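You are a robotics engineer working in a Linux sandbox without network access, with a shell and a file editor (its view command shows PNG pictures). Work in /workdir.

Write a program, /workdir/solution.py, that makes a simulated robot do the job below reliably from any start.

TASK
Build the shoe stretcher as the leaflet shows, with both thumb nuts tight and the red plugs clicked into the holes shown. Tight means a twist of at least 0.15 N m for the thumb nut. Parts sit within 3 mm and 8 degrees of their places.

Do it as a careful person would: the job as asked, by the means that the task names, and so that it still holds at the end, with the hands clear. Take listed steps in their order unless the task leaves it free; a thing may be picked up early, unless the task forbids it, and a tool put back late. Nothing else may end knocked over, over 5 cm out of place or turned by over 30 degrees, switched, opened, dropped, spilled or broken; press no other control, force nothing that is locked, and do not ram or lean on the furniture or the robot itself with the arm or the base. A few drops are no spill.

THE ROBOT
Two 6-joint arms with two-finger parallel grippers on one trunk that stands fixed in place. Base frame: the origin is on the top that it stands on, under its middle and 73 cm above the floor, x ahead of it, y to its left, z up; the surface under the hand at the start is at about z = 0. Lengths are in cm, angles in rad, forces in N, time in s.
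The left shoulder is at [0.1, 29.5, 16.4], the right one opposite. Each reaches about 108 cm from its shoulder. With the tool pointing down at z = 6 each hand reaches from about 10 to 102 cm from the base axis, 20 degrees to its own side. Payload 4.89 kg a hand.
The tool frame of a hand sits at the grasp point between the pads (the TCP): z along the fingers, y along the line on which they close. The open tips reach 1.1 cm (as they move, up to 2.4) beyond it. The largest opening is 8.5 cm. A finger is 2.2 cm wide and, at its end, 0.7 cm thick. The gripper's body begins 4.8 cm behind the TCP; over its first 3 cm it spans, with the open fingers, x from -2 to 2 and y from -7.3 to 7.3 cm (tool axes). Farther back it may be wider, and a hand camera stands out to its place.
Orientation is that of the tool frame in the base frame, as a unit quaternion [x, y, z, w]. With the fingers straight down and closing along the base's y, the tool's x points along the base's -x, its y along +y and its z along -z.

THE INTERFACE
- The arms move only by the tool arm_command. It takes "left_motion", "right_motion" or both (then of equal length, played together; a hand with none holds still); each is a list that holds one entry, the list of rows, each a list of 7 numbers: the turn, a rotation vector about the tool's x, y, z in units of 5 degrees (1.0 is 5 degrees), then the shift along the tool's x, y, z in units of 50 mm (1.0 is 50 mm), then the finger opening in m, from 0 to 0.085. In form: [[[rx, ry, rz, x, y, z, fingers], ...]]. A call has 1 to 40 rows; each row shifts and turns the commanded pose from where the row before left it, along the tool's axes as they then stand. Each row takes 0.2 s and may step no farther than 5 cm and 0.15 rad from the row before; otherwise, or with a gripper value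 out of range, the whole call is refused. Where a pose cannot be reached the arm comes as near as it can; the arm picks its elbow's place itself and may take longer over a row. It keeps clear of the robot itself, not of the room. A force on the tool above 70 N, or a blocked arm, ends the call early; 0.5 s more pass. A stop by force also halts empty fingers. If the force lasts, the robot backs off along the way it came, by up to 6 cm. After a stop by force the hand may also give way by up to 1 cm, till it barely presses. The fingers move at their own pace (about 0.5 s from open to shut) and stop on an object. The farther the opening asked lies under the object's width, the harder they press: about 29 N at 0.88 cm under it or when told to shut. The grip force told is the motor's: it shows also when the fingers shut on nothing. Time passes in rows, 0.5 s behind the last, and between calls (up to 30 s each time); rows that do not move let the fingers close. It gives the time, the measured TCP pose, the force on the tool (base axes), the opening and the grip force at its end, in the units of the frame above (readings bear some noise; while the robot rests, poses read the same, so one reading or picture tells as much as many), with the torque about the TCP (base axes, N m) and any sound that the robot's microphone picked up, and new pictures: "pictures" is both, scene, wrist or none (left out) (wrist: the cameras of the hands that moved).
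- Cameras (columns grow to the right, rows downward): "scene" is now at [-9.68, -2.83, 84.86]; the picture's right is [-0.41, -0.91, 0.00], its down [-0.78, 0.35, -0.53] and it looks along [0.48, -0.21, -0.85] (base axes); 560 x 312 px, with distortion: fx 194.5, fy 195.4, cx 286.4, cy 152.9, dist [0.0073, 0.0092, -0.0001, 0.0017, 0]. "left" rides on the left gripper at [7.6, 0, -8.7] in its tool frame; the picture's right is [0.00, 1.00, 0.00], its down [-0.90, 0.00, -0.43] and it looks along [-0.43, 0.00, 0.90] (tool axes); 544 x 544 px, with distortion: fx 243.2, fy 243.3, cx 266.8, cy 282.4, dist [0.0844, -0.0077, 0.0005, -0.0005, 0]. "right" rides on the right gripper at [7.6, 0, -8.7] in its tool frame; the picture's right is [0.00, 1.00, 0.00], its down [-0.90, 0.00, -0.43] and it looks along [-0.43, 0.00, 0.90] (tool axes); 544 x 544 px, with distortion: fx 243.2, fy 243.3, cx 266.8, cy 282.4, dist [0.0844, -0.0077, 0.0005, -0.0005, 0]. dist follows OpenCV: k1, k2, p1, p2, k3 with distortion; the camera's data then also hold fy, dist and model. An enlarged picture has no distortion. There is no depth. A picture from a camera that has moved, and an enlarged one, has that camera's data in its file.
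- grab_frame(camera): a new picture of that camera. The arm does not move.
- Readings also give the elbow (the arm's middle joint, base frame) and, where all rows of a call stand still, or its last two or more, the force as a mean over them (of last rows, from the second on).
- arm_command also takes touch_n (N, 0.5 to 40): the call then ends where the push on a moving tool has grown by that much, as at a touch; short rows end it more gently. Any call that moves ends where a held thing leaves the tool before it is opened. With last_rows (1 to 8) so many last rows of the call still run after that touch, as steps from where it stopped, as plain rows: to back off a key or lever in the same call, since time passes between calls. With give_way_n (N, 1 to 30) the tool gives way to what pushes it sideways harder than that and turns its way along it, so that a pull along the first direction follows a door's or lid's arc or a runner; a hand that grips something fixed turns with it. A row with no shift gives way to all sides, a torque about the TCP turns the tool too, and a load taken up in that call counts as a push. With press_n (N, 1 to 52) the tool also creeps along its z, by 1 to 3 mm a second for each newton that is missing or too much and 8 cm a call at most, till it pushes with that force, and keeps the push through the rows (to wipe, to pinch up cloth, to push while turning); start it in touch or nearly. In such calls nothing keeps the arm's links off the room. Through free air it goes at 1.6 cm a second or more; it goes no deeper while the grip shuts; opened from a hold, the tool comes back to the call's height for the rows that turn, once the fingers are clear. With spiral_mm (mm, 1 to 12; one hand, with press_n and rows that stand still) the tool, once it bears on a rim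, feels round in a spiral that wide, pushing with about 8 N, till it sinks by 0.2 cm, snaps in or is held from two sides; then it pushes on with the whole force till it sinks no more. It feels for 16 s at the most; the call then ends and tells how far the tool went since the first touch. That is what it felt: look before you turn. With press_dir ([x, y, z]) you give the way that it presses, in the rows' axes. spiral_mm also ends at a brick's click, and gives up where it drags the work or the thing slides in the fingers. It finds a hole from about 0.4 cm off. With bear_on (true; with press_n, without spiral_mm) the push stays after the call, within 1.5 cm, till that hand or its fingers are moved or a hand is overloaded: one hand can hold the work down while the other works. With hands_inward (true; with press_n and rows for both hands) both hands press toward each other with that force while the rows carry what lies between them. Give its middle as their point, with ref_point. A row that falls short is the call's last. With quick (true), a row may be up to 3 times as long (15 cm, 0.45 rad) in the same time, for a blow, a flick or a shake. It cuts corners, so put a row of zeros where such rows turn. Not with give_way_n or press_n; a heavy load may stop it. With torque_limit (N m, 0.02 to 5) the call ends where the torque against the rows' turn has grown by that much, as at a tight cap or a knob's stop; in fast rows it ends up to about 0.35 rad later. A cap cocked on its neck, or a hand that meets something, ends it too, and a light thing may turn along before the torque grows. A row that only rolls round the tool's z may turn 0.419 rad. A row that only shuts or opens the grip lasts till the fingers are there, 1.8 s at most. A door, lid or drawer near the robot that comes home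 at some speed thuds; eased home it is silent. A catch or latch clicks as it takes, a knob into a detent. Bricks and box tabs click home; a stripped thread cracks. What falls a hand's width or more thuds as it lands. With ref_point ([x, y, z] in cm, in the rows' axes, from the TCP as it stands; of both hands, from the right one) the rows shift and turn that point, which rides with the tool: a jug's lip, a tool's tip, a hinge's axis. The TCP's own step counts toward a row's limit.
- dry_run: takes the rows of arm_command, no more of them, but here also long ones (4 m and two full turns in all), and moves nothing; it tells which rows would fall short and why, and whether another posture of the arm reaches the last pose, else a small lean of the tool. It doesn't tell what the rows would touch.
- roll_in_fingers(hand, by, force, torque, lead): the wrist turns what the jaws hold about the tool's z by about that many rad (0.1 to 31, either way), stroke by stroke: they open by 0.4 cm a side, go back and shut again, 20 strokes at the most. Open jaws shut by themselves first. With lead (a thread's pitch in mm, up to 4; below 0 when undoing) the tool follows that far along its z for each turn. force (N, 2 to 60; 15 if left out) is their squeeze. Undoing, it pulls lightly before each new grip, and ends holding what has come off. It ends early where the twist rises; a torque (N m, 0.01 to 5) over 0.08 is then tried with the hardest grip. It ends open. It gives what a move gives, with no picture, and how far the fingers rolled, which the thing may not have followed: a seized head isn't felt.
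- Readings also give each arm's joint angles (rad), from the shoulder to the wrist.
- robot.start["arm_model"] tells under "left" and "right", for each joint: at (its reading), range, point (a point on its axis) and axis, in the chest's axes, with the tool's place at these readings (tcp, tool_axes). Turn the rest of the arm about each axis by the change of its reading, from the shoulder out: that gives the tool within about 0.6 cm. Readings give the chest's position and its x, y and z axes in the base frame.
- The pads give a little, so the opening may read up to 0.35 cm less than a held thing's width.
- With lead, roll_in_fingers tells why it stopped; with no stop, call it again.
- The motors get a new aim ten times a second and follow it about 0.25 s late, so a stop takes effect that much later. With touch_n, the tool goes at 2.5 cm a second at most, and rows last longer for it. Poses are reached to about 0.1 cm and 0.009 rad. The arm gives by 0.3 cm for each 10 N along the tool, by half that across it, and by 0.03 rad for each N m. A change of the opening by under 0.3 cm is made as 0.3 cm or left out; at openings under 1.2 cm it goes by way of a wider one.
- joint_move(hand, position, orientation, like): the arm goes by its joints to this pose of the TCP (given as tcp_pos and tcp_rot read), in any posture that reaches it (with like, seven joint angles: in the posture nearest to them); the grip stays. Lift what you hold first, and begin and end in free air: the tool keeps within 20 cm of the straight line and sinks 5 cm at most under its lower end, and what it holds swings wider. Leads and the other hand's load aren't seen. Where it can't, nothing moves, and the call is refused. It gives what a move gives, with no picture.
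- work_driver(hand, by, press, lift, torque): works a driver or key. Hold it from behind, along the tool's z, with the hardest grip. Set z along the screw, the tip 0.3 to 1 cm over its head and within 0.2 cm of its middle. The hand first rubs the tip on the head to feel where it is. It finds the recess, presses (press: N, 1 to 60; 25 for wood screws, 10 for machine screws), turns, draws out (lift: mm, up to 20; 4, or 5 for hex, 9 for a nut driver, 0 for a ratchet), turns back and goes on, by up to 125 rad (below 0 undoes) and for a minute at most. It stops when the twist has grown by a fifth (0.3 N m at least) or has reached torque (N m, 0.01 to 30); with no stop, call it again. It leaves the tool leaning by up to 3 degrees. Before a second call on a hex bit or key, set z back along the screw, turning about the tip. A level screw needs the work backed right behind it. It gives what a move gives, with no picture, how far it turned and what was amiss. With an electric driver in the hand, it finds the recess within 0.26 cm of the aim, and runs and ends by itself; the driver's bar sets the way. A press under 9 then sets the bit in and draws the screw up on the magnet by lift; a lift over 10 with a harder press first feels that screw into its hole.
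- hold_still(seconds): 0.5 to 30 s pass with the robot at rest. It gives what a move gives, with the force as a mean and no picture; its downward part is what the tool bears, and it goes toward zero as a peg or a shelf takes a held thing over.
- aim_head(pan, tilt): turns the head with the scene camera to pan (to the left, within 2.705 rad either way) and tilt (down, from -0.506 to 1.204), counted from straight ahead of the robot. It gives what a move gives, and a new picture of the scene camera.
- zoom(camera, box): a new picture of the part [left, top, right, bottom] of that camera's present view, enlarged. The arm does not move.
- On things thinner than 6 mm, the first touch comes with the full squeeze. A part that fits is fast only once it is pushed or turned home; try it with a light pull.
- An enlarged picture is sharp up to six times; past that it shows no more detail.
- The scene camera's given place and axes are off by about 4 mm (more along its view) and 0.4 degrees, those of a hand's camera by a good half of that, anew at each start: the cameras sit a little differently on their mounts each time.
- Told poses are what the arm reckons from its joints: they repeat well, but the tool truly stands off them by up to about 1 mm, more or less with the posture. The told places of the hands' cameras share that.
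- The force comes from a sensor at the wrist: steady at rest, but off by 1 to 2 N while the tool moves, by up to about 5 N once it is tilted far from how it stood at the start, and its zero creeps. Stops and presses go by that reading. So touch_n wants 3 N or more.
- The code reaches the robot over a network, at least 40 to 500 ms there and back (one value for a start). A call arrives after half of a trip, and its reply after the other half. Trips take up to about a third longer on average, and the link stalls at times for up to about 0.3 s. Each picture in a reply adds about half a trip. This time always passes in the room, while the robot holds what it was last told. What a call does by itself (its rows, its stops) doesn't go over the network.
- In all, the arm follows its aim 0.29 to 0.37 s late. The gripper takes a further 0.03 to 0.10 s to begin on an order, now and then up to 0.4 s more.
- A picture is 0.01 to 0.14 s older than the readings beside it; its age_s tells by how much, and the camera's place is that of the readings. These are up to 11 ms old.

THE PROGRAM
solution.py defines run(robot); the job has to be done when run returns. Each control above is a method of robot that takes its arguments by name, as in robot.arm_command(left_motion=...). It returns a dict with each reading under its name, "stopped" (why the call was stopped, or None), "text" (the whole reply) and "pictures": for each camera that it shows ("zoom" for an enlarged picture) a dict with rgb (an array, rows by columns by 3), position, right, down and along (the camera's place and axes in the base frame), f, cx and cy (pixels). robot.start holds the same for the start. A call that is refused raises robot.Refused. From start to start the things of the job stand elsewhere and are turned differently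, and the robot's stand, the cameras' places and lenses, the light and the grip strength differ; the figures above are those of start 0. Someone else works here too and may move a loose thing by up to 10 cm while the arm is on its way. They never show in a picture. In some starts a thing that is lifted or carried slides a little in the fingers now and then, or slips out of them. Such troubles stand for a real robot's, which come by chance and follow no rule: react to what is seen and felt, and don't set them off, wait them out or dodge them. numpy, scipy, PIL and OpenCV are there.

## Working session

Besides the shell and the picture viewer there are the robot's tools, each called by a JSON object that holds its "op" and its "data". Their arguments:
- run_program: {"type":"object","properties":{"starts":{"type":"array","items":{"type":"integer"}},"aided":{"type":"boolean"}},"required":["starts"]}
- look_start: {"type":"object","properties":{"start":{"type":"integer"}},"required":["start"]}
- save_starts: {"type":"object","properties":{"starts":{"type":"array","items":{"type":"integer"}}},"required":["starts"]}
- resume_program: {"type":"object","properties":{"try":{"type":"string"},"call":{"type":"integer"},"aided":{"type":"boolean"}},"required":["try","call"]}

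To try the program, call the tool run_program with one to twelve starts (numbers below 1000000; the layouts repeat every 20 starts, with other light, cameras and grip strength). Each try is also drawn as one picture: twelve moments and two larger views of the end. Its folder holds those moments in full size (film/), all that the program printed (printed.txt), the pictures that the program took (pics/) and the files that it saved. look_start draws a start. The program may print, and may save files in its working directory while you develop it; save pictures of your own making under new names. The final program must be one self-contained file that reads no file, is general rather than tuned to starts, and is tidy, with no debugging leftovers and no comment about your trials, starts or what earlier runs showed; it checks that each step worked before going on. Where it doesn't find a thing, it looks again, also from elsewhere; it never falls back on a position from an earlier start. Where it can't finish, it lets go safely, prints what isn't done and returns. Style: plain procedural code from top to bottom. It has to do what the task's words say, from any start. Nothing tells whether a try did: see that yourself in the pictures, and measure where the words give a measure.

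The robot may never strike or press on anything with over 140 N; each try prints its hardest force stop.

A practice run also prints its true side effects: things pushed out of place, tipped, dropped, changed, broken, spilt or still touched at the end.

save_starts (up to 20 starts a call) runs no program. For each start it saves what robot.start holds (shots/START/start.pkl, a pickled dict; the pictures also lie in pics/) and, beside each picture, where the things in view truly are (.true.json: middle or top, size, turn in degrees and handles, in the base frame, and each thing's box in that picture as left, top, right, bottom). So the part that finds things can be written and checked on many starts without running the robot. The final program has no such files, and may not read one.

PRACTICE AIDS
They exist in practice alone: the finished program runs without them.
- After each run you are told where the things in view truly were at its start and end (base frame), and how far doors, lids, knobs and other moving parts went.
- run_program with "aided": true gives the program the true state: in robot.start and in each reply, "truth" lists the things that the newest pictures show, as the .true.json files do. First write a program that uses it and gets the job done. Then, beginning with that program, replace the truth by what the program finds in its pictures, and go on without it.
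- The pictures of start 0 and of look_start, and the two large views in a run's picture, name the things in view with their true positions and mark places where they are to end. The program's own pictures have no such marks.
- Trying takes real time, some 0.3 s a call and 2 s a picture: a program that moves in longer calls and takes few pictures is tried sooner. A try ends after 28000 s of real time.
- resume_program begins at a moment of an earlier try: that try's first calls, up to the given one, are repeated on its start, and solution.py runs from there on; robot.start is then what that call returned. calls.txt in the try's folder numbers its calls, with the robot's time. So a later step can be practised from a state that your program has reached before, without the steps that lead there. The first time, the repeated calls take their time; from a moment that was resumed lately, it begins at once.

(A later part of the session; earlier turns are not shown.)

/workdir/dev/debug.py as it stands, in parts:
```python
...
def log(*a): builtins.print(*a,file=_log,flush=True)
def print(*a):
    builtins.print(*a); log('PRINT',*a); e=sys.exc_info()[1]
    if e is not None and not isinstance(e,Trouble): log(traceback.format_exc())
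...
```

```bash
cd /workdir && sed -n 419,444p runs/016_start310/log.txt | grep -v "stops so far" | cut -c1-210;  echo; sed -n 314,333p runs/016_start311/log.txt | cut -c1-210; grep -n "best\|jdg" runs/016_start311/log.txt | sed -n '/^3[3-9]/p' | head -8 | cut -c1-200
```

```text
  fit077 v[70] nut q 0.89 [25.43 -0.63  7.18] yaw -15.6 lean [0.1 0.6] | moved [ 0.01  0.03 -0.01] [-0.1  0.3  0.1] | true-fit [-0.13  0.04  0.12] yaw -20.0 tilt 0
PRINT FORCED MISS nut 2
   #254 t406 L 7  [25.44 -0.73 10.21] y-16.0 F[-0.08, -0.48, -0.36] T[0.04, -0.03, 0.01] w2.28 g38.0 
   #255 t408 L 7  [25.59 -0.71 10.27] y-16.0 F[-0.06, 0.09, -0.71] T[-0.06, 0.01, 0.0] w2.28 g38.0 
   #256 t410 L 13 {'touch_n': 4} [25.59 -0.75  9.87] y-16.0 F[0.0, -0.1, 0.3] T[-0.01, -0.06, 0.01] w2.28 g38.1 stopped in row 6 (left hand): TOUCH
   #257 t411 L 10 {'touch_n': 4} [25.59 -0.75  9.87] y-16.0 F[-0.3, 0.0, 0.3] T[-0.01, -0.05, 0.0] w2.28 g37.7 stopped in row 3 (left hand): TOUCH
   #258 t428 L 5 {'press_n': 8, 'press_dir': [0.0, -0.0, 1.0], 'spiral_mm': 4} [24.89 -0.2   9.28] y-15.5 F[-0.17, 0.47, 7.4] T[0.01, -0.13, 0.03] w2.13 g33.8 
   #259 t430 L 1  [24.88 -0.19  9.27] y-15.5 F[-0.62, -0.53, 0.05] T[0.03, -0.09, 0.04] w3.04 g0.0 
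   #260 t431 L 5  [24.79 -0.19 12.06] y-15.5 F[-0.46, 0.42, -0.27] T[-0.1, -0.08, -0.01] w3.04 g0.0 
== check_seat left nut 2 [824s]
  fit078 v[71] spindle q 0.18 [27.58 -0.2   1.01] yaw -77.0 lean [-0.3  0.8] | moved [0.11 0.07 0.01] [-0.8 -0.1 -1.6] | true-fit [-0.21  0.3   0.06] yaw -84.0 tilt 0
== inspect left spindle [826s]
   #263 t434 L 8  [32.29 -3.1  16.68] y-44.7 F[0.38, -0.37, -0.34] T[0.06, 0.02, -0.01] w3.04 g0.0 
  jdg079 v[72] spindle q 0.17 [26.77 -0.08  0.96] yaw -77.7 lean [1.1 0.9] | moved [-0.21 -0.69 -0.04] [-0.6  1.2 -2.3] | true-fit [ 0.54  0.23 -0.  ] yaw -84.0 tilt 0
== find spindle [830s]
   #266 t437 L 11  [36.82  8.18 21.97] y0.1 F[-0.04, 1.02, -0.85] T[-0.13, 0.05, 0.04] w3.04 g0.2 

   #239 t429 L 3  [30.61 -2.84 10.29] y-59.9 F[0.11, -0.19, -0.33] T[0.0, 0.04, 0.03] w2.12 g31.1 
  fit076 v[72] nut q 0.89 [30.71 -2.9   7.24] yaw -59.8 lean [0.2 0.3] | moved [ 0.02 -0.01 -0.02] [-0.   0.3 -0.1] | true-fit [-0.11  0.01  0.06] yaw -37.0 tilt 1
PRINT FORCED MISS nut 1
   #241 t432 L 7  [30.78 -2.82 10.24] y-59.6 F[-0.14, -0.15, -0.4] T[-0.02, -0.01, 0.01] w2.12 g31.4 
   #242 t434 L 7  [30.81 -2.73 10.23] y-59.7 F[-0.06, -0.07, -0.43] T[-0.01, 0.01, 0.01] w2.12 g31.3 
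   #243 t436 L 7  [30.85 -2.7  10.2 ] y-59.7 F[0.26, 0.01, -0.3] T[-0.05, 0.07, 0.01] w2.12 g31.7 
   #244 t438 L 12 {'touch_n': 4} [30.87 -2.69  9.86] y-59.7 F[0.5, -0.2, 1.3] T[0.04, 0.1, 0.0] w2.12 g31.5 stopped in row 6 (left hand): TOUCH
   #245 t439 L 10 {'touch_n': 4} [30.87 -2.69  9.86] y-59.7 F[0.5, -0.2, 0.8] T[0.04, 0.08, 0.01] w2.12 g31.5 stopped in row 3 (left hand): TOUCH
   #246 t457 L 5 {'press_n': 8, 'press_dir': [0.02, -0.0, 1.0], 'spiral_mm': 4} [31.12 -2.93  9.26] y-59.7 F[-0.38, -0.25, 7.47] T[0.15, -0.06, -0.01] w2.12 g31.3 
      > the left tool went since the first touch: [0.25, -0.2, -0.58]
   #247 t458 L 1  [31.11 -2.93  9.25] y-59.7 F[-0.1, 0.3, 0.09] T[-0.03, 0.01, 0.0] w3.05 g0.1 
   #248 t460 L 5  [31.15 -3.1  12.07] y-59.7 F[-0.09, -0.09, -0.38] T[0.0, 0.0, -0.02] w3.05 g0.1 
== check_seat left nut 1 [870s]
  fit077 v[73] spindle q 0.17 [28.63 -3.01  1.  ] yaw -89.9 lean [0.  0.6] | moved [ 0.08 -0.04 -0.  ] [-0.6  0.  -0.3] | true-fit [-0.65 -0.59  0.05] yaw -77.0 tilt 0
== inspect left spindle [872s]
   #251 t463 L 6  [33.88 -6.02 16.26] y-45.8 F[-0.04, 0.02, -0.07] T[-0.03, 0.05, -0.01] w3.05 g0.2 
  jdg078 v[74] spindle q 0.11 [29.55 -3.47  1.06] yaw -85.6 lean [-0.9 -1.1] | moved [0.56 0.87 0.06] [ 1.1 -0.9  4. ] | true-fit [-1.14 -0.16  0.07] yaw -77.0 tilt 0
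== find spindle [876s]
   #253 t468 L 19  [38.02 52.01 28.06] y0.1 F[-0.06, 0.22, 0.3] T[0.05, -0.03, 0.01] w3.05 g0.1 
   #255 t472 R 19  [38.67  5.43 22.02] y-0.3 F[0.26, -0.08, -1.39] T[0.12, 0.12, -0.03] w6.0 g0.0 
330:  jdg078 v[74] spindle q 0.11 [29.55 -3.47  1.06] yaw -85.6 lean [-0.9 -1.1] | moved [0.56 0.87 0.06] [ 1.1 -0.9  4. ] | true-fit [-1.14 -0.16  0.07] yaw -77.0 tilt 0
336:  best079 v[75, 76] spindle q 0.50 [28.94 -3.48  1.01] yaw -76.9 lean [0.5 0.1] | moved [ 0. -0.  0.] [ 0. -0. -0.] | true-fit [0.07 0.02 0.01] yaw -77.0 tilt 0
341:  best080 v[77, 78, 79] spindle q 0.50 [28.93 -3.49  1.03] yaw -76.7 lean [0.2 0.9] | moved [-0.  0. -0.] [ 0. -0.  0.] | true-fit [ 0.05  0.02 -0.02] yaw -77.0 tilt 0
343:  best081 v[77, 78, 79] spindle q 0.50 [28.93 -3.49  1.03] yaw -76.7 lean [0.2 0.9] | moved [-0.  0. -0.] [ 0. -0.  0.] | true-fit [ 0.05  0.02 -0.02] yaw -77.0 tilt 0
346:  jdg082 v[80] spindle q 0.63 [29.12 -3.47  0.99] yaw -76.7 lean [0.1 0.4] | moved [ 0.    0.14 -0.01] [-0.3  0.2 -0.1] | true-fit [-0.1  -0.    0.04] yaw -77.0 tilt 0
348:  jdg084 v[81] nut q 0.89 [31.19 -2.93  6.45] yaw -76.7 lean [-0.2  0.1] | moved [-0.06  0.02  0.17] [-0.1 -0.2 -0. ] | true-fit [-0.09 -0.08  0.05] yaw -37.0 tilt 0
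353:  jdg085 v[82] nut q 0.86 [19.39 28.32  1.  ] yaw -1.9 lean [ 0. -0.] | moved [ 0.05 -0.02 -0.  ] [ 0. -0. -0.] | true-fit [ 0.01 -0.12  0.  ] yaw -118.0 tilt 0
371:  jdg086 v[82, 83] nut q 0.80 [19.36 28.3   1.12] yaw -33.4 lean [-0.2  1.5] | moved [-0.02 -0.03  0.12] [-0.9  1.2 -1.5] | true-fit [ 0.03 -0.1  -0.12] yaw -118.0 tilt 0
```

```bash
cd /workdir && python - <<'EOF'
import glob,re
for d in sorted(glob.glob('runs/016_*')):
    L=open(d+'/log.txt').read().split('\n'); cur=None; out=[]
    for l in L:
        if l.startswith('== fit_'): name=l[7:].split('[')[0].strip()
        if l.startswith('== put_on'): cur=[name]; out.append(cur)
        elif cur is not None:
            if l.startswith('== sight_seat'): cur.append('s')
            if 'FORCED MISS' in l: cur.append('MISS')
            if 'spiral_mm' in l: cur.append('spiral')
            if l.startswith('== check_seat') or l.startswith('== clear'): cur=None
    print(d[-3:],[' '.join(c) for c in out if len(c)>2])
EOF
sed -n 440,550p runs/016_start300/log.txt | grep -v "choose_hold.*None\|dry" | cut -c1-230
```

```text
300 []
301 ['plug plug 1 1 0 s MISS spiral s', 'plug plug 3 1 2 s MISS spiral']
302 ['plate s MISS spiral', 'nut (quick) nut 2 s MISS spiral', 'heel s MISS spiral', 'plug plug 3 1 2 s spiral']
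303 []
304 ['plate s MISS spiral', 'plug plug 1 1 0 s spiral']
305 ['half right half -1 s s', 'plate s MISS spiral', 'nut (quick) nut 2 s MISS spiral', 'plug plug 2 -1 1 s MISS spiral']
306 ['plate s MISS spiral', 'nut (quick) nut 2 s MISS spiral', 'plug plug 1 1 0 s MISS spiral', 'plug plug 3 1 2 s MISS spiral']
307 []
308 ['half right half -1 s s s s s s', 'plate s MISS spiral', 'heel s MISS spiral', 'plug plug 3 1 2 s MISS spiral']
309 ['nut (quick) nut 2 s MISS spiral']
310 ['plate s MISS spiral', 'nut (quick) nut 2 s MISS spiral', 'plug plug 1 1 0 s MISS spiral', 'plug plug 3 1 2 s MISS spiral']
311 ['nut (quick) nut 1 s MISS spiral', 'nut (quick) nut 2 s MISS spiral', 'plug plug 2 -1 1 s MISS spiral']
  jdg076 v[77, 78] plate q 0.83 [ 35.84 -12.45   3.13] yaw 121.9 lean [-12.6  36.3] | moved [0.03 0.08 0.11] [ 0.6 -0.2 -0.1] | true-fit [ 0.07 -0.08 -0.15] yaw -58.0 tilt 38
  jdg077 v[78] plate q 0.83 [ 35.87 -12.42   3.05] yaw 122.0 lean [-12.6  36.1] | moved [-0.   -0.09 -0.04] [-0.1  0.1  0.1] | true-fit [ 0.04 -0.11 -0.07] yaw -58.0 tilt 38
   #372 t590 R 3  [ 36.5  -11.96   8.02] y30.3 F[-0.24, 0.1, 0.41] T[-0.04, -0.06, 0.0] w4.92 g0.0 
   #373 t593 R 10 {'touch_n': 6} [ 36.4  -12.03   4.47] y30.3 F[0.48, -0.27, 0.24] T[0.02, 0.09, -0.01] w4.92 g0.1 
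   #374 t595 R 1  [ 36.41 -12.04   4.48] y29.7 F[0.77, -0.51, 0.4] T[0.06, 0.13, -0.01] w2.81 g37.3 
   #375 t597 R 6  [ 36.42 -12.04   5.99] y29.7 F[-0.06, -0.57, -0.48] T[0.1, 0.01, -0.02] w2.81 g37.0 
   #376 t599 R 7  [ 36.38 -12.    12.22] y29.7 F[-0.16, -0.58, -0.84] T[0.11, 0.01, -0.02] w2.81 g37.7 
  fit078 v[79] plate q 0.89 [ 35.82 -12.17  11.01] yaw 112.0 lean [-8.1 38.7] | moved [0.25 0.01 0.23] [ 0.1 -4.3 -8.3] | true-fit [ 0.09 -0.05 -0.22] yaw -68.0 tilt 39
   <- take [37.07  9.07  2.79] yaw 123.1 lean [-11.   31.3]
== set_down right [1174s]
   #378 t603 R 13  [37.45  9.26 12.32] y40.1 F[0.57, -0.87, -0.03] T[0.21, 0.04, 0.0] w2.81 g37.6 
   #379 t612 R 40 {'touch_n': 4} [37.35  9.12  6.27] y40.1 F[1.3, 0.1, -0.6] T[-0.02, 0.17, 0.0] w2.81 g37.2 
   #380 t616 R 20 {'touch_n': 4} [37.33  9.08  4.25] y40.1 F[0.4, -0.1, 1.1] T[0.03, 0.04, 0.0] w2.81 g37.4 stopped in row 16 (right hand): TOUCH
   #381 t618 R 6 {'touch_n': 4} [37.32  9.07  4.25] y40.2 F[0.5, -0.1, 0.8] T[0.05, 0.04, 0.01] w2.81 g37.7 stopped in row 3 (right hand): TOUCH
   #382 t619 R 1  [37.32  9.07  4.24] y40.2 F[0.36, -0.3, 0.61] T[0.08, 0.07, 0.01] w4.0 g0.0 
   #383 t621 R 8  [37.33  9.08 12.34] y40.1 F[0.34, -0.33, -0.6] T[0.04, 0.09, -0.02] w4.0 g0.1 
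== find plate [1209s]
   #384 t626 R 20  [ 37.82 -51.98  28.12] y-0.1 F[0.17, -0.25, 0.22] T[-0.07, 0.08, 0.0] w4.0 g0.1 
   #386 t630 L 14  [43.99 14.92 21.99] y-0.1 F[-0.54, -0.63, -0.65] T[-0.04, -0.05, 0.0] w5.96 g0.1 
  jdg079 v[81] spindle q 0.53 [29.19 -9.28  0.97] yaw -69.6 lean [0.4 0.4] | moved [ 0.04 -0.04 -0.03] [-0.3  0.5 -0.1] | true-fit [ 0.15 -0.02  0.04] yaw -69.0 tilt 0
   #390 t634 L 8  [44.05  2.91 22.01] y0.4 F[-0.45, -0.25, -0.66] T[-0.03, -0.06, 0.01] w5.96 g0.1 
  jdg080 v[83] spindle q 0.59 [29.18 -9.24  1.01] yaw -69.4 lean [ 0.  -0.5] | moved [-0.07 -0.01  0.01] [ 0.5 -0.2  0.2] | true-fit [ 0.23 -0.07  0.05] yaw -69.0 tilt 0
  search v[80, 82] plate (5s): 0.70 [36.57  8.61  1.16] yaw 129.2 lean [1.2 1.5] ; 0.70 [36.57  8.61  1.16] yaw 129.2 lean [1.2 1.5] ; 0.60 [36.57  8.61  1.16] yaw 129.2 lean [1.2 1.3]  | true-fit [ 0.13 -0.01 -0.11] yaw -51.0 til
  best081 v[80, 82] plate q 0.70 [36.57  8.61  1.16] yaw 129.2 lean [1.2 1.5] | moved [-0. -0. -0.] [ 0. -0. -0.] | true-fit [ 0.13 -0.01 -0.11] yaw -51.0 tilt 0
   #394 t639 L 9  [43.12  4.79 13.62] y-30.5 F[-0.07, 0.0, 0.05] T[0.02, -0.04, 0.01] w5.96 g0.0 
   #397 t642 L 7  [35.23  9.4  12.26] y-30.5 F[-0.31, 0.14, -0.41] T[0.03, 0.04, 0.0] w5.96 g0.0 
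   #400 t646 L 13  [35.33  7.59 12.35] y38.6 F[-0.61, 0.82, 0.41] T[-0.11, -0.11, 0.0] w5.96 g0.1 
  search v[84, 85, 86] plate (9s): 0.75 [36.64  8.63  1.03] yaw 129.4 lean [0.4 0.6] ; 0.75 [36.64  8.63  1.03] yaw 129.4 lean [0.4 0.6] ; 0.58 [36.64  8.63  1.03] yaw 129.4 lean [0.4 0.6]  | true-fit [ 0.06 -0.02  0.02] yaw -51.0
  best082 v[84, 85, 86] plate q 0.75 [36.64  8.63  1.03] yaw 129.4 lean [0.4 0.6] | moved [-0.  0.  0.] [-0. -0. -0.] | true-fit [ 0.06 -0.02  0.02] yaw -51.0 tilt 0
== take left plate [1254s]
== inspect left plate [1254s]
   #403 t654 L 13  [43.14  4.83 13.41] y-30.2 F[-0.5, 0.21, 0.1] T[-0.1, -0.09, -0.01] w5.96 g0.1 
  jdg083 v[87] plate q 0.91 [36.64  8.6   1.  ] yaw 129.3 lean [-0. -0.] | moved [-0.02  0.01  0.  ] [-0.   0.  -0.1] | true-fit [0.06 0.   0.05] yaw -51.0 tilt 0
   choose_hold fitting_holds left plate at [36.64  8.6   1.  ] yaw 129.3 lean [-0. -0.] 2 goals (1s) -> tool [36.64  8.6   3.43] yaw -140.7 lean [-0. -0.] FLIP w 2.8 open 4.6 goal tool [29.21 -9.23  8.01] yaw -159.5 lean [-0. -0.]
   #407 t658 L 13  [36.68  8.59 12.28] y39.3 F[-0.31, 0.0, 0.12] T[0.05, -0.07, -0.01] w4.56 g0.0 
   #408 t663 L 18 {'touch_n': 8} [36.71  8.58  4.43] y39.3 F[0.22, -0.15, 0.04] T[-0.01, 0.01, 0.01] w4.56 g0.1 
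  jdg084 v[87, 88] plate q 0.84 [36.62  8.62  1.09] yaw -50.8 lean [2.1 2.4] | moved [-0.03 -0.    0.09] [-0.6  3.2 -0.1] | true-fit [ 0.07 -0.02 -0.03] yaw -51.0 tilt 0
  jdg085 v[88] plate q 0.91 [36.62  8.65  1.06] yaw -50.7 lean [1.9 2.2] | moved [-0.03  0.02 -0.03] [ 0.1 -0.3  0. ] | true-fit [ 0.08 -0.05 -0.01] yaw -51.0 tilt 0
   #410 t665 L 3  [36.62  8.6   4.35] y39.3 F[-0.31, 0.22, -0.14] T[-0.07, -0.02, 0.01] w4.56 g0.0 
   #411 t666 L 4 {'touch_n': 6} [36.6   8.62  3.45] y39.3 F[-0.46, 0.6, -0.21] T[-0.08, -0.08, 0.0] w4.56 g0.1 
   #412 t668 L 1  [36.65  8.56  3.72] y39.3 F[-0.9, -0.7, 5.36] T[0.04, -0.05, -0.01] w1.56 g0.1 
PRINT fit_plate: the plate is not in the fingers
== clear_hands [1277s]
   #413 t670 L 8  [36.52  8.57 12.09] y39.3 F[-0.76, 0.02, -0.25] T[-0.05, -0.14, -0.01] w1.56 g0.1 
== fit_plate [1280s]
== find plate [1280s]
   #415 t673 L 10  [43.95 14.58 22.01] y0.3 F[-0.96, -0.13, -0.53] T[0.04, -0.13, -0.02] w1.56 g0.0 
  jdg086 v[90] spindle q 0.53 [29.2  -9.26  0.97] yaw -69.6 lean [0.4 0.4] | moved [ 0.04  0.03 -0.03] [-0.2  0.5 -0.2] | true-fit [ 0.15 -0.03  0.04] yaw -69.0 tilt 0
   #419 t677 L 8  [44.01  2.49 21.98] y-0.0 F[-0.82, -0.36, -0.49] T[-0.03, -0.08, 0.01] w1.56 g0.0 
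  jdg087 v[92] spindle q 0.59 [29.18 -9.25  1.01] yaw -69.5 lean [ 0.  -0.4] | moved [-0.04 -0.02  0.01] [ 0.4 -0.1  0.1] | true-fit [ 0.22 -0.06  0.05] yaw -69.0 tilt 0
  search v[89, 91] plate (4s): 0.69 [36.22  9.13  1.03] yaw 127.6 lean [0.2 3.3] ; 0.69 [36.22  9.13  1.03] yaw 127.6 lean [0.2 3.3] ; 0.60 [36.22  9.13  1.03] yaw 127.6 lean [0.2 3.3]  | true-fit [ 0.07 -0.03  0.02] yaw -52.0 til
  best088 v[89, 91] plate q 0.69 [36.22  9.13  1.03] yaw 127.6 lean [0.2 3.3] | moved [-0. -0.  0.] [-0.  0. -0.] | true-fit [ 0.07 -0.03  0.02] yaw -52.0 tilt 0
   #423 t682 L 9  [42.73  5.39 13.47] y-30.2 F[-0.23, -0.23, -0.42] T[0.04, -0.11, 0.0] w1.56 g0.1 
   #426 t685 L 7  [34.85  9.9  12.34] y-30.2 F[-0.74, 0.21, -0.42] T[0.07, -0.05, -0.01] w1.56 g0.0 
   #429 t689 L 13  [35.03  8.09 12.3 ] y39.0 F[-0.6, 0.69, 0.15] T[-0.1, -0.11, 0.0] w1.56 g0.0 
  search v[93, 94, 95] plate (8s): 0.81 [36.27  9.13  1.07] yaw 127.8 lean [0.3 0.9] ; 0.81 [36.27  9.13  1.07] yaw 127.8 lean [0.3 0.9] ; 0.63 [36.27  9.13  1.07] yaw 127.8 lean [0.3 0.9]  | true-fit [ 0.03 -0.03 -0.02] yaw -52.0
  best089 v[93, 94, 95] plate q 0.81 [36.27  9.13  1.07] yaw 127.8 lean [0.3 0.9] | moved [0. 0. 0.] [0. 0. 0.] | true-fit [ 0.03 -0.03 -0.02] yaw -52.0 tilt 0
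== inspect right spindle [1317s]
   #431 t698 L 16  [37.97 52.01 28.05] y0.0 F[-0.66, 0.01, -0.22] T[0.07, -0.11, -0.01] w1.56 g0.0 
   #433 t702 R 17  [34.2  -2.44 15.92] y38.6 F[-0.2, 0.12, -0.02] T[0.08, -0.07, 0.02] w4.0 g0.2 
  jdg090 v[96] spindle q 0.61 [29.23 -9.24  1.04] yaw -69.5 lean [-0.3 -0.5] | moved [0.01 0.07 0.04] [ 0.4 -0.4 -0.1] | true-fit [ 0.17 -0.09  0.05] yaw -69.0 tilt 0
== take left plate [1328s]
== inspect left plate [1328s]
   #435 t707 R 17  [ 38.11 -52.01  27.83] y0.2 F[0.3, -0.77, 0.0] T[0.08, 0.05, -0.01] w4.0 g0.1 
   #437 t711 L 17  [42.74  5.35 13.24] y-30.0 F[-0.05, -0.41, -0.17] T[-0.07, -0.04, 0.01] w1.56 g0.0 
  jdg091 v[97] plate q 0.90 [36.29  9.1   1.  ] yaw 127.9 lean [-0. -0.] | moved [-0.04  0.    0.  ] [-0.   0.   0.1] | true-fit [0.01 0.   0.05] yaw -52.0 tilt 0
   choose_hold fitting_holds left plate at [36.29  9.1   1.  ] yaw 127.9 lean [0. 0.] 2 goals (1s) -> tool [36.29  9.1   3.43] yaw 37.9 lean [0. 0.] FLIP w 2.8 open 4.6 goal tool [29.21 -9.23  8.01] yaw -159.5 lean [-0. -0.] FLIP
   #441 t717 L 19  [36.28  9.09 12.31] y-141.8 F[-0.68, -0.2, 0.01] T[0.03, -0.15, 0.0] w4.56 g0.1 
   #442 t721 L 18 {'touch_n': 8} [36.33  9.07  4.35] y-142.2 F[-0.26, 0.48, 0.46] T[-0.03, -0.07, 0.01] w4.56 g0.1 
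  jdg092 v[97, 98] plate q 0.84 [36.3   9.09  1.2 ] yaw 127.8 lean [ 0.4 -1.5] | moved [-0.01 -0.    0.2 ] [-1.4  0.6 -0.1] | true-fit [ 0.    0.01 -0.15] yaw -52.0 tilt 0
  jdg093 v[98] plate q 0.84 [36.26  9.03  1.1 ] yaw 127.8 lean [ 0.1 -1. ] | moved [-0.02  0.07 -0.1 ] [ 0.6 -0.1  0. ] | true-fit [ 0.04  0.07 -0.05] yaw -52.0 tilt 0
   #444 t723 L 3  [36.33  9.07  4.35] y-142.2 F[-0.38, 0.51, 0.58] T[-0.12, -0.07, 0.01] w4.56 g0.1 
   #445 t725 L 4 {'touch_n': 6} [36.24  9.08  3.46] y-142.2 F[-0.35, -0.85, 0.01] T[0.12, -0.08, 0.01] w4.56 g0.2 
   #446 t726 L 1  [36.26  9.04  3.71] y-142.2 F[-0.99, -0.93, 4.16] T[0.01, -0.07, -0.01] w1.56 g0.2 
PRINT fit_plate: the plate is not in the fingers
== clear_hands [1352s]
   #447 t729 L 8  [36.23  9.13 12.02] y-142.2 F[-0.62, 0.36, -0.24] T[-0.06, -0.03, -0.01] w1.56 g0.1 
== fit_plate [1355s]
== find plate [1355s]
   #449 t735 L 23  [44.02 15.   22.  ] y-0.2 F[-0.62, -0.75, -0.72] T[0.12, 0.0, -0.04] w1.56 g0.1 
  jdg094 v[100] spindle q 0.53 [29.22 -9.33  1.02] yaw -69.2 lean [-0.3 -0.6] | moved [ 0.1  -0.03  0.02] [ 0.4 -0.5  0.3] | true-fit [0.21 0.01 0.07] yaw -69.0 tilt 0
   #453 t738 L 7  [44.    3.05 21.9 ] y0.2 F[-0.41, 0.12, -0.35] T[-0.19, -0.05, 0.07] w1.56 g0.1 
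  jdg095 v[102] spindle q 0.58 [29.19 -9.25  1.01] yaw -69.4 lean [ 0.  -0.5] | moved [-0.05  0.02  0.01] [ 0.5 -0.1 -0.3] | true-fit [ 0.22 -0.06  0.05] yaw -69.0 tilt 0
  search v[99, 101] plate (8s): 0.68 [35.84  9.6   1.04] yaw 124.5 lean [0.5 3.6] ; 0.68 [35.84  9.6   1.04] yaw 124.5 lean [0.5 3.6] ; 0.59 [35.84  9.59  1.05] yaw 124.6 lean [0.4 3.3]  | true-fit [ 0.05 -0.1   0.01] yaw -55.0 ti
  best096 v[99, 101] plate q 0.68 [35.84  9.6   1.04] yaw 124.5 lean [0.5 3.6] | moved [-0. -0.  0.] [-0. -0. -0.] | true-fit [ 0.05 -0.1   0.01] yaw -55.0 tilt 0
   #457 t743 L 9  [42.42  5.87 13.5 ] y-29.9 F[-0.02, -0.09, 0.09] T[-0.04, -0.02, 0.02] w1.56 g0.1 
   #460 t746 L 7  [34.47 10.28 12.29] y-29.3 F[-0.23, 0.57, -0.16] T[-0.04, 0.06, 0.0] w1.56 g0.1 
   #463 t750 L 13  [34.63  8.5  12.26] y39.2 F[0.01, 0.75, -0.35] T[-0.11, -0.01, 0.0] w1.56 g0.2 
  search v[103, 104, 105] plate (12s): 0.77 [35.94  9.63  1.02] yaw 124.9 lean [0.4 0.6] ; 0.77 [35.94  9.63  1.02] yaw 124.9 lean [0.4 0.6] ; 0.58 [35.94  9.63  1.02] yaw 124.9 lean [0.3 0.6]  | true-fit [-0.04 -0.13  0.03] yaw -
  best097 v[103, 104, 105] plate q 0.77 [35.94  9.63  1.02] yaw 124.9 lean [0.4 0.6] | moved [-0.  0.  0.] [-0. -0. -0.] | true-fit [-0.04 -0.13  0.03] yaw -55.0 tilt 0
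== inspect right spindle [1401s]
   #465 t758 L 16  [38.14 52.1  27.88] y0.0 F[-0.5, 0.31, -0.38] T[0.02, -0.08, 0.0] w1.56 g0.0 
   #467 t763 R 17  [34.47 -2.34 16.16] y38.4 F[0.17, -0.11, -0.12] T[0.11, 0.03, 0.02] w4.0 g0.0 
  jdg098 v[106] spindle q 0.61 [29.21 -9.23  1.03] yaw -69.5 lean [-0.2 -0.4] | moved [-0.01  0.06  0.03] [ 0.3 -0.4 -0.1] | true-fit [ 0.18 -0.1   0.05] yaw -69.0 tilt 0
== take left plate [1412s]
== inspect left plate [1412s]
   #469 t768 R 17  [ 38.01 -52.01  27.89] y-0.0 F[0.17, -0.63, 0.28] T[-0.04, 0.03, 0.01] w4.0 g0.1 
   #471 t772 L 17  [42.31  5.86 13.36] y-29.7 F[-0.31, -0.08, -0.06] T[-0.06, -0.06, -0.01] w1.56 g0.0 
  jdg099 v[107] plate q 0.91 [35.93  9.59  1.  ] yaw 124.9 lean [ 0.  -0.1] | moved [-0.03  0.03  0.  ] [-0.1  0.   0. ] | true-fit [-0.03 -0.09  0.05] yaw -55.0 tilt 0
   choose_hold fitting_holds left plate at [35.93  9.59  1.  ] yaw 124.9 lean [-0.  0.] 2 goals (1s) -> tool [35.93  9.59  3.43] yaw -145.1 lean [-0.  0.] FLIP w 2.8 open 4.6 goal tool [29.19 -9.21  8.01] yaw -159.5 lean [-0. -0.]
   #475 t777 L 13  [35.95  9.58 12.32] y34.7 F[0.45, 0.13, -0.15] T[0.02, 0.07, -0.01] w4.56 g0.1 
   #476 t781 L 18 {'touch_n': 8} [35.96  9.59  4.35] y35.2 F[-0.36, 0.24, 0.32] T[-0.02, -0.03, 0.0] w4.56 g0.0 
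  jdg100 v[107, 108] plate q 0.88 [35.92  9.6   1.1 ] yaw -55.2 lean [0.7 1.3] | moved [-0.02  0.    0.1 ] [-0.7  1.4 -0.1] | true-fit [-0.03 -0.1  -0.05] yaw -55.0 tilt 0
  jdg101 v[108] plate q 0.88 [35.94  9.63  1.06] yaw -55.2 lean [0.7 1.1] | moved [-0.02  0.03 -0.04] [ 0.2 -0.2  0. ] | true-fit [-0.04 -0.13 -0.01] yaw -55.0 tilt 0
   #478 t783 L 3  [35.97  9.59  4.35] y34.7 F[-0.39, -0.01, 0.4] T[-0.03, -0.09, 0.01] w4.56 g0.0 
   #479 t785 L 4 {'touch_n': 6} [35.88  9.6   3.44] y34.7 F[-0.63, -0.04, -0.01] T[0.03, -0.08, 0.0] w4.56 g0.0 
   #480 t786 L 1  [35.93  9.53  3.72] y34.7 F[-0.36, -0.84, 5.4] T[0.01, 0.13, 0.02] w1.56 g0.0 
PRINT fit_plate: the plate is not in the fingers
== clear_hands [1435s]
   #481 t788 L 8  [35.87  9.66 12.04] y34.7 F[-0.22, 0.7, -0.5] T[-0.07, 0.01, -0.01] w1.56 g0.1 
PRINT GAVE UP fit_plate
```

```bash
cd /workdir && sed -n 385,452p runs/016_start309/log.txt | grep -v "choose_hold.*None\|dry\|stops so\|spindle" | cut -c1-230; echo; sed -n 245,272p runs/016_start311/log.txt | grep -v "choose_hold.*None\|dry\|spindle" | cut -c1-230
```

```text
== take left plate [819s]
== inspect left plate [819s]
   #255 t506 L 17  [48.32  5.48 14.25] y-26.8 F[0.06, 0.17, 0.32] T[-0.13, 0.02, -0.02] w1.6 g0.0 
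  jdg067 v[72] plate q 0.82 [41.3   8.67  1.53] yaw 72.9 lean [-17.1   1.2] | moved [-0.11  0.06 -0.03] [ 0.  0. -0.] | true-fit [-0.    0.09  0.02] yaw -107.0 tilt 15
   choose_hold odd_holds left plate at [41.3   8.67  1.53] yaw 72.9 lean [-17.1   1.2] 42 goals (3s) -> tool [41.32  8.68  2.96] yaw 105.0 lean [0. 0.] FLIP w 6.1 open 7.9 goal tool [36.23  7.24  2.96] yaw 150.1 lean [0. 0.] FLIP
   #259 t512 L 11  [41.32  8.7  12.27] y-75.0 F[-0.05, 0.15, 0.22] T[-0.02, 0.0, 0.0] w7.92 g0.0 
   #260 t516 L 17 {'touch_n': 8} [41.35  8.69  4.98] y-75.0 F[-0.39, 0.33, 0.83] T[-0.05, -0.07, -0.03] w7.92 g0.0 
  jdg068 v[72, 73] plate q 0.86 [41.29  8.67  1.48] yaw 72.9 lean [-17.    0.8] | moved [ 0.02  0.01 -0.05] [-0.4 -0.2 -0.1] | true-fit [0.   0.08 0.08] yaw -107.0 tilt 15
  jdg069 v[73] plate q 0.91 [41.28  8.69  1.51] yaw 73.0 lean [-16.9   0.6] | moved [0.01 0.02 0.04] [-0.1 -0.1  0.1] | true-fit [0.02 0.06 0.05] yaw -107.0 tilt 15
   #262 t518 L 3  [41.32  8.7   4.88] y-75.0 F[-0.54, 0.07, 0.55] T[-0.02, -0.1, -0.02] w7.92 g0.2 
   #263 t520 L 6 {'touch_n': 6} [41.35  8.68  2.98] y-75.0 F[0.12, -0.16, 0.52] T[-0.02, 0.02, -0.01] w7.92 g0.0 
   #264 t522 L 1  [41.1   8.64  3.05] y-75.3 F[-5.99, -0.03, 2.68] T[-0.09, 0.16, -0.15] w5.04 g4.7 
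PRINT fit_plate: the plate is not in the fingers
== clear_hands [842s]
   #265 t523 L 9  [41.3   8.69  6.01] y-75.0 F[-0.1, 0.5, -0.7] T[-0.11, 0.01, -0.02] w4.91 g0.2 stopped in row 3 (left hand): the held thing left the tool
== fit_plate [845s]
== find plate [845s]
   #267 t527 L 15  [43.98 14.64 21.98] y-0.3 F[-1.0, 2.25, -0.69] T[-0.33, -0.04, 0.09] w4.91 g0.0 
   #271 t531 L 7  [44.03  2.74 21.93] y0.4 F[-0.77, 1.52, -0.19] T[-0.32, -0.04, 0.1] w4.91 g0.2 
  search v[74, 76] plate (4s): 0.65 [40.92  8.88  1.6 ] yaw 50.5 lean [-16.1   3.9] ; 0.65 [40.92  8.88  1.6 ] yaw 50.5 lean [-16.1   3.9] ; 0.59 [40.92  8.88  1.6 ] yaw 50.5 lean [-16.1   3.8]  | true-fit [-0.03  0.08 -0.05] yaw 
  best072 v[74, 76] plate q 0.65 [40.92  8.88  1.6 ] yaw 50.5 lean [-16.1   3.9] | moved [-0.  0.  0.] [ 0.  0. -0.] | true-fit [-0.03  0.08 -0.05] yaw -129.0 tilt 11
   #275 t537 L 9  [47.67  5.46 14.15] y-27.5 F[-0.12, -0.09, -0.01] T[-0.02, -0.1, -0.01] w4.91 g0.0 
   #278 t540 L 7  [39.58  9.74 12.24] y-27.0 F[-0.08, 0.23, -0.42] T[0.05, 0.03, -0.02] w4.91 g0.1 
   #281 t544 L 13  [39.68  7.9  12.33] y41.3 F[-0.51, 0.54, 0.28] T[-0.13, -0.05, -0.01] w4.91 g0.1 
  search v[78, 79, 80] plate (11s): 0.80 [40.91  8.93  1.53] yaw 50.9 lean [-11.7   0.8] ; 0.80 [40.91  8.93  1.53] yaw 50.9 lean [-11.7   0.8] ; 0.63 [40.91  8.93  1.53] yaw 50.9 lean [-11.7   0.8]  | true-fit [-0.01  0.04  0.02]
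  best073 v[78, 79, 80] plate q 0.80 [40.91  8.93  1.53] yaw 50.9 lean [-11.7   0.8] | moved [ 0.  0. -0.] [-0.  0. -0.] | true-fit [-0.01  0.04  0.02] yaw -129.0 tilt 11
   #283 t553 L 16  [37.89 52.   28.  ] y0.3 F[-0.49, 0.62, -0.23] T[-0.02, -0.05, -0.02] w4.91 g0.0 
   #285 t558 R 19  [36.36  3.68 16.22] y42.3 F[-0.55, -0.24, -0.12] T[0.12, -0.05, 0.0] w6.08 g0.1 
== take left plate [897s]
== inspect left plate [897s]
   #287 t564 R 19  [ 37.94 -52.01  28.09] y-0.1 F[-0.67, -1.43, 0.34] T[0.13, -0.07, 0.01] w6.08 g0.0 
   #289 t568 L 17  [47.39  5.48 13.91] y-27.3 F[-0.35, 0.06, 0.37] T[-0.15, -0.04, -0.02] w4.91 g0.1 
  jdg075 v[82] plate q 0.83 [40.91  8.92  1.51] yaw 51.0 lean [-11.7   0.9] | moved [-0.01 -0.   -0.  ] [0.1 0.  0.1] | true-fit [-0.01  0.05  0.05] yaw -129.0 tilt 11
   choose_hold fitting_holds left plate at [40.91  8.92  1.5 ] yaw 51.0 lean [-11.7   0.9] 2 goals (1s) -> tool [40.94  9.33  3.86] yaw 142.1 lean [-11.7   0.9] FLIP w 2.8 open 4.6 goal tool [31.26 -3.74  7.97] yaw -173.9 lean [ 0
   #293 t572 L 7  [40.95  9.35 12.36] y-38.0 F[-0.21, 0.35, 0.11] T[0.03, -0.01, -0.03] w4.6 g0.0 
   #294 t576 L 16 {'touch_n': 8} [41.01  9.35  5.7 ] y-38.0 F[-0.11, 0.5, 0.02] T[-0.07, 0.0, -0.01] w4.6 g0.2 
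  jdg076 v[82, 83] plate q 0.86 [40.9   8.91  1.54] yaw -129.1 lean [-11.6   0.5] | moved [0.01 0.   0.03] [ 0.2  0.3 -0.1] | true-fit [-0.    0.06  0.01] yaw -129.0 tilt 11
  jdg077 v[83] plate q 0.89 [40.89  8.92  1.55] yaw -129.0 lean [-11.5   0.5] | moved [ 0.   -0.01  0.01] [-0.   0.1  0. ] | true-fit [0.   0.05 0.  ] yaw -129.0 tilt 11
   #296 t578 L 3  [40.95  9.35  5.88] y-38.0 F[0.07, 0.67, -0.06] T[-0.11, 0.01, -0.01] w4.6 g0.1 
   #297 t580 L 7 {'touch_n': 6} [40.96  9.32  3.85] y-38.0 F[0.08, 0.22, 0.4] T[-0.02, -0.01, 0.0] w4.6 g0.1 

   #182 t349 L 29  [37.88 51.97 28.29] y-0.1 F[0.07, 0.08, 0.05] T[0.04, -0.03, 0.0] w1.6 g0.1 
   #184 t354 R 19  [33.8   4.8  16.14] y45.0 F[-0.17, 0.0, -0.59] T[0.11, 0.02, 0.0] w6.0 g0.1 
== take right plate [633s]
== inspect right plate [633s]
   #187 t357 R 7  [39.64 -5.17 15.42] y32.2 F[0.02, -0.58, -1.0] T[-0.01, -0.03, 0.0] w6.0 g0.1 
  jdg057 v[58] plate q 0.86 [33.19 -9.19  3.15] yaw 79.7 lean [ 3.5 43.6] | moved [ 0.04 -0.14  0.11] [3.  0.8 0.7] | true-fit [ 0.1  -0.11  0.15] yaw -100.0 tilt 45
== take left plate [637s]
== inspect left plate [637s]
   #189 t362 R 17  [ 37.91 -52.05  27.94] y0.2 F[-0.23, -0.86, -0.86] T[0.07, 0.02, 0.0] w6.0 g0.0 
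   #191 t367 L 22  [ 38.4  -14.91  15.68] y-48.4 F[0.1, -0.51, 0.01] T[-0.03, 0.01, 0.01] w1.6 g0.1 
  jdg058 v[59] plate q 0.88 [33.37 -9.18  3.28] yaw 80.1 lean [ 3.3 44.4] | moved [ 0.04 -0.13  0.12] [0.8 0.4 0.2] | true-fit [-0.08 -0.11  0.01] yaw -100.0 tilt 45
   choose_hold fitting_holds left plate at [33.37 -9.18  3.32] yaw 80.1 lean [ 3.3 44.4] 2 goals (2s) -> tool [34.79 -9.29  4.92] yaw 164.8 lean [ 3.3 44.4] FLIP w 2.8 open 4.6 goal tool [28.51 -2.97  7.71] yaw -179.2 lean [ 0. -0
   #195 t371 L 12  [34.86 -9.27 12.32] y-15.0 F[-2.1, 1.57, 0.47] T[-0.16, -0.3, 0.21] w4.6 g0.0 
   #196 t374 L 10 {'touch_n': 8} [34.76 -9.27  8.46] y-15.2 F[-2.03, 1.52, 0.75] T[-0.15, -0.35, 0.22] w4.6 g0.1 
  jdg059 v[59, 60] plate q 0.87 [33.37 -9.18  3.42] yaw -99.5 lean [ 2.9 45.1] | moved [ 0.01 -0.07  0.06] [-0.5 -0.5 -0. ] | true-fit [-0.07 -0.11 -0.12] yaw -100.0 tilt 45
  jdg060 v[60] plate q 0.87 [33.36 -9.19  3.38] yaw -99.5 lean [ 2.8 45. ] | moved [ 0.    0.02 -0.03] [ 0.1 -0.  -0. ] | true-fit [-0.07 -0.1  -0.09] yaw -100.0 tilt 45
   #198 t376 L 3  [34.77 -9.28  8.46] y-15.2 F[-2.03, 1.51, 0.43] T[-0.14, -0.26, 0.2] w4.6 g0.0 
   #199 t378 L 10 {'touch_n': 6} [34.77 -9.33  4.92] y-15.2 F[-1.73, 1.52, 1.06] T[-0.17, -0.3, 0.24] w4.6 g0.0 
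   #200 t380 L 1  [34.79 -9.34  4.95] y-15.2 F[-1.65, 1.79, 2.11] T[-0.19, -0.36, 0.24] w2.8 g33.4 
   #201 t382 L 6  [34.77 -9.33  6.4 ] y-15.2 F[-1.99, 1.7, -0.16] T[-0.16, -0.27, 0.18] w2.8 g33.6 
   #202 t384 L 6  [34.78 -9.35 12.27] y-15.2 F[-2.2, 1.94, 0.08] T[-0.17, -0.24, 0.21] w2.8 g33.5 
  fit061 v[61] plate q 0.89 [33.27 -9.17 10.64] yaw -99.8 lean [ 3.3 43.3] | moved [-0.08 -0.05 -0.11] [1.7 0.7 0.2] | true-fit [-0.07 -0.12 -0.15] yaw -100.0 tilt 43
   <- take [28.62 -2.96  5.58] yaw -89.2 lean [0. 0.]
   #206 t387 L 10  [34.71 -8.4  12.3 ] y0.8 F[0.44, -0.25, -0.58] T[0.01, 0.0, -0.01] w2.8 g33.4 
```

```bash
cd /workdir && sed -n 889,970p runs/016_start303/log.txt | grep -v "choose_hold.*None\|dry\|spindle" | cut -c1-250; cat runs/016_start300/calls.txt | sed -n 405,413p | cut -c1-200
```

```text
PRINT FORCED DROP heel
   #790 t1326 R 10  [25.1   5.42 12.35] y-93.1 F[-0.01, -0.4, -0.31] T[0.05, -0.02, 0.02] w3.99 g0.0 
PRINT fit_heel: the heel is not in the fingers
== clear_hands [2335s]
== fit_heel [2335s]
== find heel [2335s]
   #791 t1331 R 20  [ 37.94 -51.99  28.13] y-0.2 F[-0.31, -0.39, -0.06] T[-0.02, -0.05, 0.01] w3.99 g0.0 
   #793 t1336 L 15  [35.07 11.29 22.01] y-0.1 F[-0.93, -0.12, -0.01] T[-0.1, -0.12, 0.03] w3.03 g0.1 
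   #797 t1339 L 7  [35.1  -0.6  21.94] y-0.1 F[-0.96, -0.62, 0.09] T[-0.07, -0.16, 0.02] w3.03 g0.1 
  search v[165, 167] heel (7s): 0.31 [15.17  5.22  4.11] yaw 98.5 lean [-0.7  1.2] FLIP ; 0.30 [14.99  5.13  4.  ] yaw 164.6 lean [-0.7  0.7] FLIP ; 0.29 [15.04  4.93  4.  ] yaw -133.3 lean [-0.4  0.8] FLIP  | true-fit [0.14 0.   0.04] yaw -167.0 til
  best165 v[165, 167] heel q 0.31 [15.17  5.22  4.11] yaw 98.5 lean [-0.7  1.2] FLIP | moved [-0.  0.  0.] [-0.  0.  0.] | true-fit [0.14 0.   0.04] yaw -167.0 tilt 180
   #801 t1348 L 12  [19.48 -1.38 14.43] y-55.1 F[-0.12, -0.58, -0.74] T[0.07, -0.05, 0.01] w3.03 g0.2 
   #804 t1352 L 7  [14.31  6.28 12.32] y-55.5 F[-0.36, 0.17, -0.35] T[0.01, -0.05, 0.0] w3.03 g0.0 
   #807 t1356 L 13  [13.65  4.56 12.33] y13.1 F[-0.15, -0.17, -0.34] T[0.0, -0.06, 0.0] w3.03 g0.0 
  search v[169, 170, 171] heel (15s): 0.55 [15.07  5.07  4.14] yaw -167.0 lean [ 0.3 -0.2] FLIP ; 0.24 [12.74  4.47  3.12] yaw 28.1 lean [-19.4  85.3] ; 0.24 [15.2   5.12  4.15] yaw 29.0 lean [-1.1  3.2] FLIP  | true-fit [ 0.03 -0.12  0.01] yaw -167.
  best166 v[169, 170, 171] heel q 0.55 [15.07  5.07  4.14] yaw -167.0 lean [ 0.3 -0.2] FLIP | moved [0. 0. 0.] [-0. -0.  0.] | true-fit [ 0.03 -0.12  0.01] yaw -167.0 tilt 180
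   #810 t1373 L 12  [32.16 -5.06 16.68] y-46.4 F[0.17, 0.07, -0.32] T[-0.08, -0.06, -0.01] w3.03 g0.0 
== take left heel [2398s]
== inspect left heel [2398s]
   #813 t1377 L 12  [22.64  6.84 14.41] y13.2 F[-0.38, 0.11, -0.48] T[0.03, -0.03, 0.01] w3.03 g0.0 
  jdg168 v[173] heel q 0.74 [15.07  5.06  4.13] yaw -167.2 lean [ 0.1 -0.1] FLIP | moved [ 0.02 -0.01  0.  ] [-0.  -0.1  0.2] | true-fit [ 0.03 -0.11  0.02] yaw -167.0 tilt 180
== take right heel [2402s]
== inspect right heel [2402s]
   #815 t1382 L 17  [37.86 51.99 28.16] y0.1 F[-0.17, 0.41, -0.5] T[-0.01, -0.08, 0.02] w3.03 g0.1 
   #817 t1388 R 22  [18.59 11.77 13.97] y62.8 F[0.06, 0.09, 0.03] T[0.14, 0.01, 0.03] w3.99 g0.0 
  jdg169 v[174] heel q 0.66 [15.02  4.96  4.14] yaw -167.2 lean [-0.1  0. ] FLIP | moved [ 0.08 -0.09 -0.  ] [0.1 0.1 0.1] | true-fit [ 0.09 -0.    0.01] yaw -167.0 tilt 180
== lay_out heel [2410s]
   #819 t1394 R 22  [ 38.11 -52.01  27.79] y-0.1 F[-0.13, -0.59, -0.32] T[0.02, -0.03, 0.02] w3.99 g0.1 
   choose_hold usual_holds left heel at [15.02  4.96  4.14] yaw -167.2 lean [-0.  0.] FLIP 48 goals (16s) -> tool [15.94  5.17  2.46] yaw -167.2 lean [-10.2  44.8] FLIP w 5.2 open 7.0 goal tool [36.98  7.2   4.34] yaw 147.8 lean [-23.5 -37.3] FLIP
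   choose_hold fitting_holds left heel at [36.21  9.27  3.39] yaw -159.2 lean [ 76.1 -48. ] FLIP 1 goals (1s) -> tool [38.01 12.12  4.15] yaw -122.2 lean [-50.9  32.1] FLIP w 5.2 open 7.0 goal tool [25.79  7.88  4.75] yaw 98.2 lean [-29.5  -4.3] FLIP
   choose_hold fitting_holds left heel at [39.3  11.45  3.39] yaw -24.2 lean [-19.9  87.8] FLIP 1 goals (1s) -> tool [36.01 10.71  4.15] yaw 12.8 lean [ 13.3 -58.7] FLIP w 5.2 open 7.0 goal tool [25.79  7.88  4.75] yaw 98.2 lean [-29.5  -4.3] FLIP
   choose_hold fitting_holds left heel at [36.85 13.    3.39] yaw 65.8 lean [-87.8 -19.9] FLIP 1 goals (1s) -> tool [37.59  9.71  4.15] yaw 102.8 lean [58.7 13.3] FLIP w 5.2 open 7.0 goal tool [25.79  7.88  4.75] yaw 98.2 lean [-29.5  -4.3] FLIP
   choose_hold fitting_holds left heel at [36.21 17.27  3.39] yaw -159.2 lean [ 76.1 -48. ] FLIP 1 goals (1s) -> tool [38.01 20.12  4.15] yaw -122.2 lean [-50.9  32.1] FLIP w 5.2 open 7.0 goal tool [25.79  7.88  4.75] yaw 98.2 lean [-29.5  -4.3] FLIP
   choose_hold fitting_holds left heel at [38.39 20.73  3.39] yaw 20.8 lean [-76.1  48. ] FLIP 1 goals (1s) -> tool [36.59 17.88  4.15] yaw 57.8 lean [ 50.9 -32.1] FLIP w 5.2 open 7.0 goal tool [25.79  7.88  4.75] yaw 98.2 lean [-29.5  -4.3] FLIP
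   choose_hold fitting_holds left heel at [36.85 21.    3.39] yaw 65.8 lean [-87.8 -19.9] FLIP 1 goals (1s) -> tool [37.59 17.71  4.15] yaw 102.8 lean [58.7 13.3] FLIP w 5.2 open 7.0 goal tool [25.79  7.88  4.75] yaw 98.2 lean [-29.5  -4.3] FLIP
   choose_hold fitting_holds left heel at [36.21 21.27  3.39] yaw -159.2 lean [ 76.1 -48. ] FLIP 1 goals (1s) -> tool [38.01 24.12  4.15] yaw -122.2 lean [-50.9  32.1] FLIP w 5.2 open 7.0 goal tool [25.79  7.88  4.75] yaw 98.2 lean [-29.5  -4.3] FLIP
   choose_hold fitting_holds left heel at [37.75 21.    3.39] yaw -114.2 lean [87.8 19.9] FLIP 1 goals (1s) -> tool [37.01 24.29  4.15] yaw -77.2 lean [-58.7 -13.3] FLIP w 5.2 open 7.0 goal tool [25.79  7.88  4.75] yaw 98.2 lean [-29.5  -4.3] FLIP
   choose_hold fitting_holds left heel at [38.39 24.73  3.39] yaw 20.8 lean [-76.1  48. ] FLIP 1 goals (1s) -> tool [36.59 21.88  4.15] yaw 57.8 lean [ 50.9 -32.1] FLIP w 5.2 open 7.0 goal tool [25.79  7.88  4.75] yaw 98.2 lean [-29.5  -4.3] FLIP
   choose_hold fitting_holds left heel at [36.85 25.    3.39] yaw 65.8 lean [-87.8 -19.9] FLIP 1 goals (1s) -> tool [37.59 21.71  4.15] yaw 102.8 lean [58.7 13.3] FLIP w 5.2 open 7.0 goal tool [25.79  7.88  4.75] yaw 98.2 lean [-29.5  -4.3] FLIP
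== take left heel [2468s]
== inspect left heel [2468s]
   #847 t1432 L 19  [19.54 -1.24 14.26] y-55.5 F[-0.29, -0.53, -0.39] T[-0.07, -0.07, 0.02] w3.03 g0.2 
  jdg170 v[175] heel q 0.71 [15.09  5.06  4.13] yaw -167.1 lean [ 0.  -0.1] FLIP | moved [-0.09  0.08  0.  ] [ 0.  -0.1 -0.1] | true-fit [ 0.01 -0.1   0.02] yaw -167.0 tilt 180
   choose_hold usual_holds left heel at [15.09  5.06  4.13] yaw -167.1 lean [-0.  0.] FLIP 10 goals (1s) -> tool [16.02  5.27  2.46] yaw -167.1 lean [-10.3  44.8] FLIP w 5.2 open 7.0 goal tool [37.22 11.37  4.34] yaw 102.8 lean [-43.   -9.8] FLIP
   #851 t1437 L 15  [16.05  5.31 12.39] y13.1 F[-1.2, 0.62, 0.03] T[-0.07, -0.11, 0.14] w7.05 g0.0 
   #852 t1441 L 15 {'touch_n': 8} [15.9   5.27  5.92] y12.7 F[-1.03, 0.01, -0.28] T[-0.04, -0.09, 0.09] w7.05 g0.1 
  jdg171 v[175, 176] heel q 0.63 [15.06  5.07  4.17] yaw -167.2 lean [0.7 0.1] FLIP | moved [ 0.03  0.02 -0.04] [-0.7 -0.   0.1] | true-fit [ 0.05 -0.14 -0.02] yaw -167.0 tilt 180
  jdg172 v[176] heel q 0.77 [15.03  5.09  4.11] yaw -167.3 lean [ 0.3 -0. ] FLIP | moved [0.02 0.02 0.06] [ 0.3 -0.   0.1] | true-fit [ 0.07 -0.14  0.04] yaw -167.0 tilt 180
   #854 t1443 L 3  [16.    5.27  6.02] y13.3 F[-1.25, 0.41, -0.17] T[-0.11, -0.05, 0.14] w7.05 g0.1 
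   #855 t1445 L 10 {'touch_n': 6} [16.    5.25  3.21] y13.3 F[-2.2, 0.4, -0.5] T[-0.1, -0.1, 0.13] w7.05 g0.1 stopped in row 9 (left hand): TOUCH
PRINT fit_heel: the fingers met something at the heel
== clear_hands [2487s]
   #856 t1448 L 9  [16.02  5.26 12.24] y13.3 F[-1.51, 0.34, -0.23] T[-0.08, -0.06, 0.12] w7.05 g0.1 
405 654.5 s dry_run
406 654.7 s dry_run
407 658.4 s arm_command
408 662.8 s arm_command
409 663.0 s zoom
410 664.7 s arm_command
411 666.4 s arm_command
412 668.0 s arm_command
413 670.4 s arm_command
```

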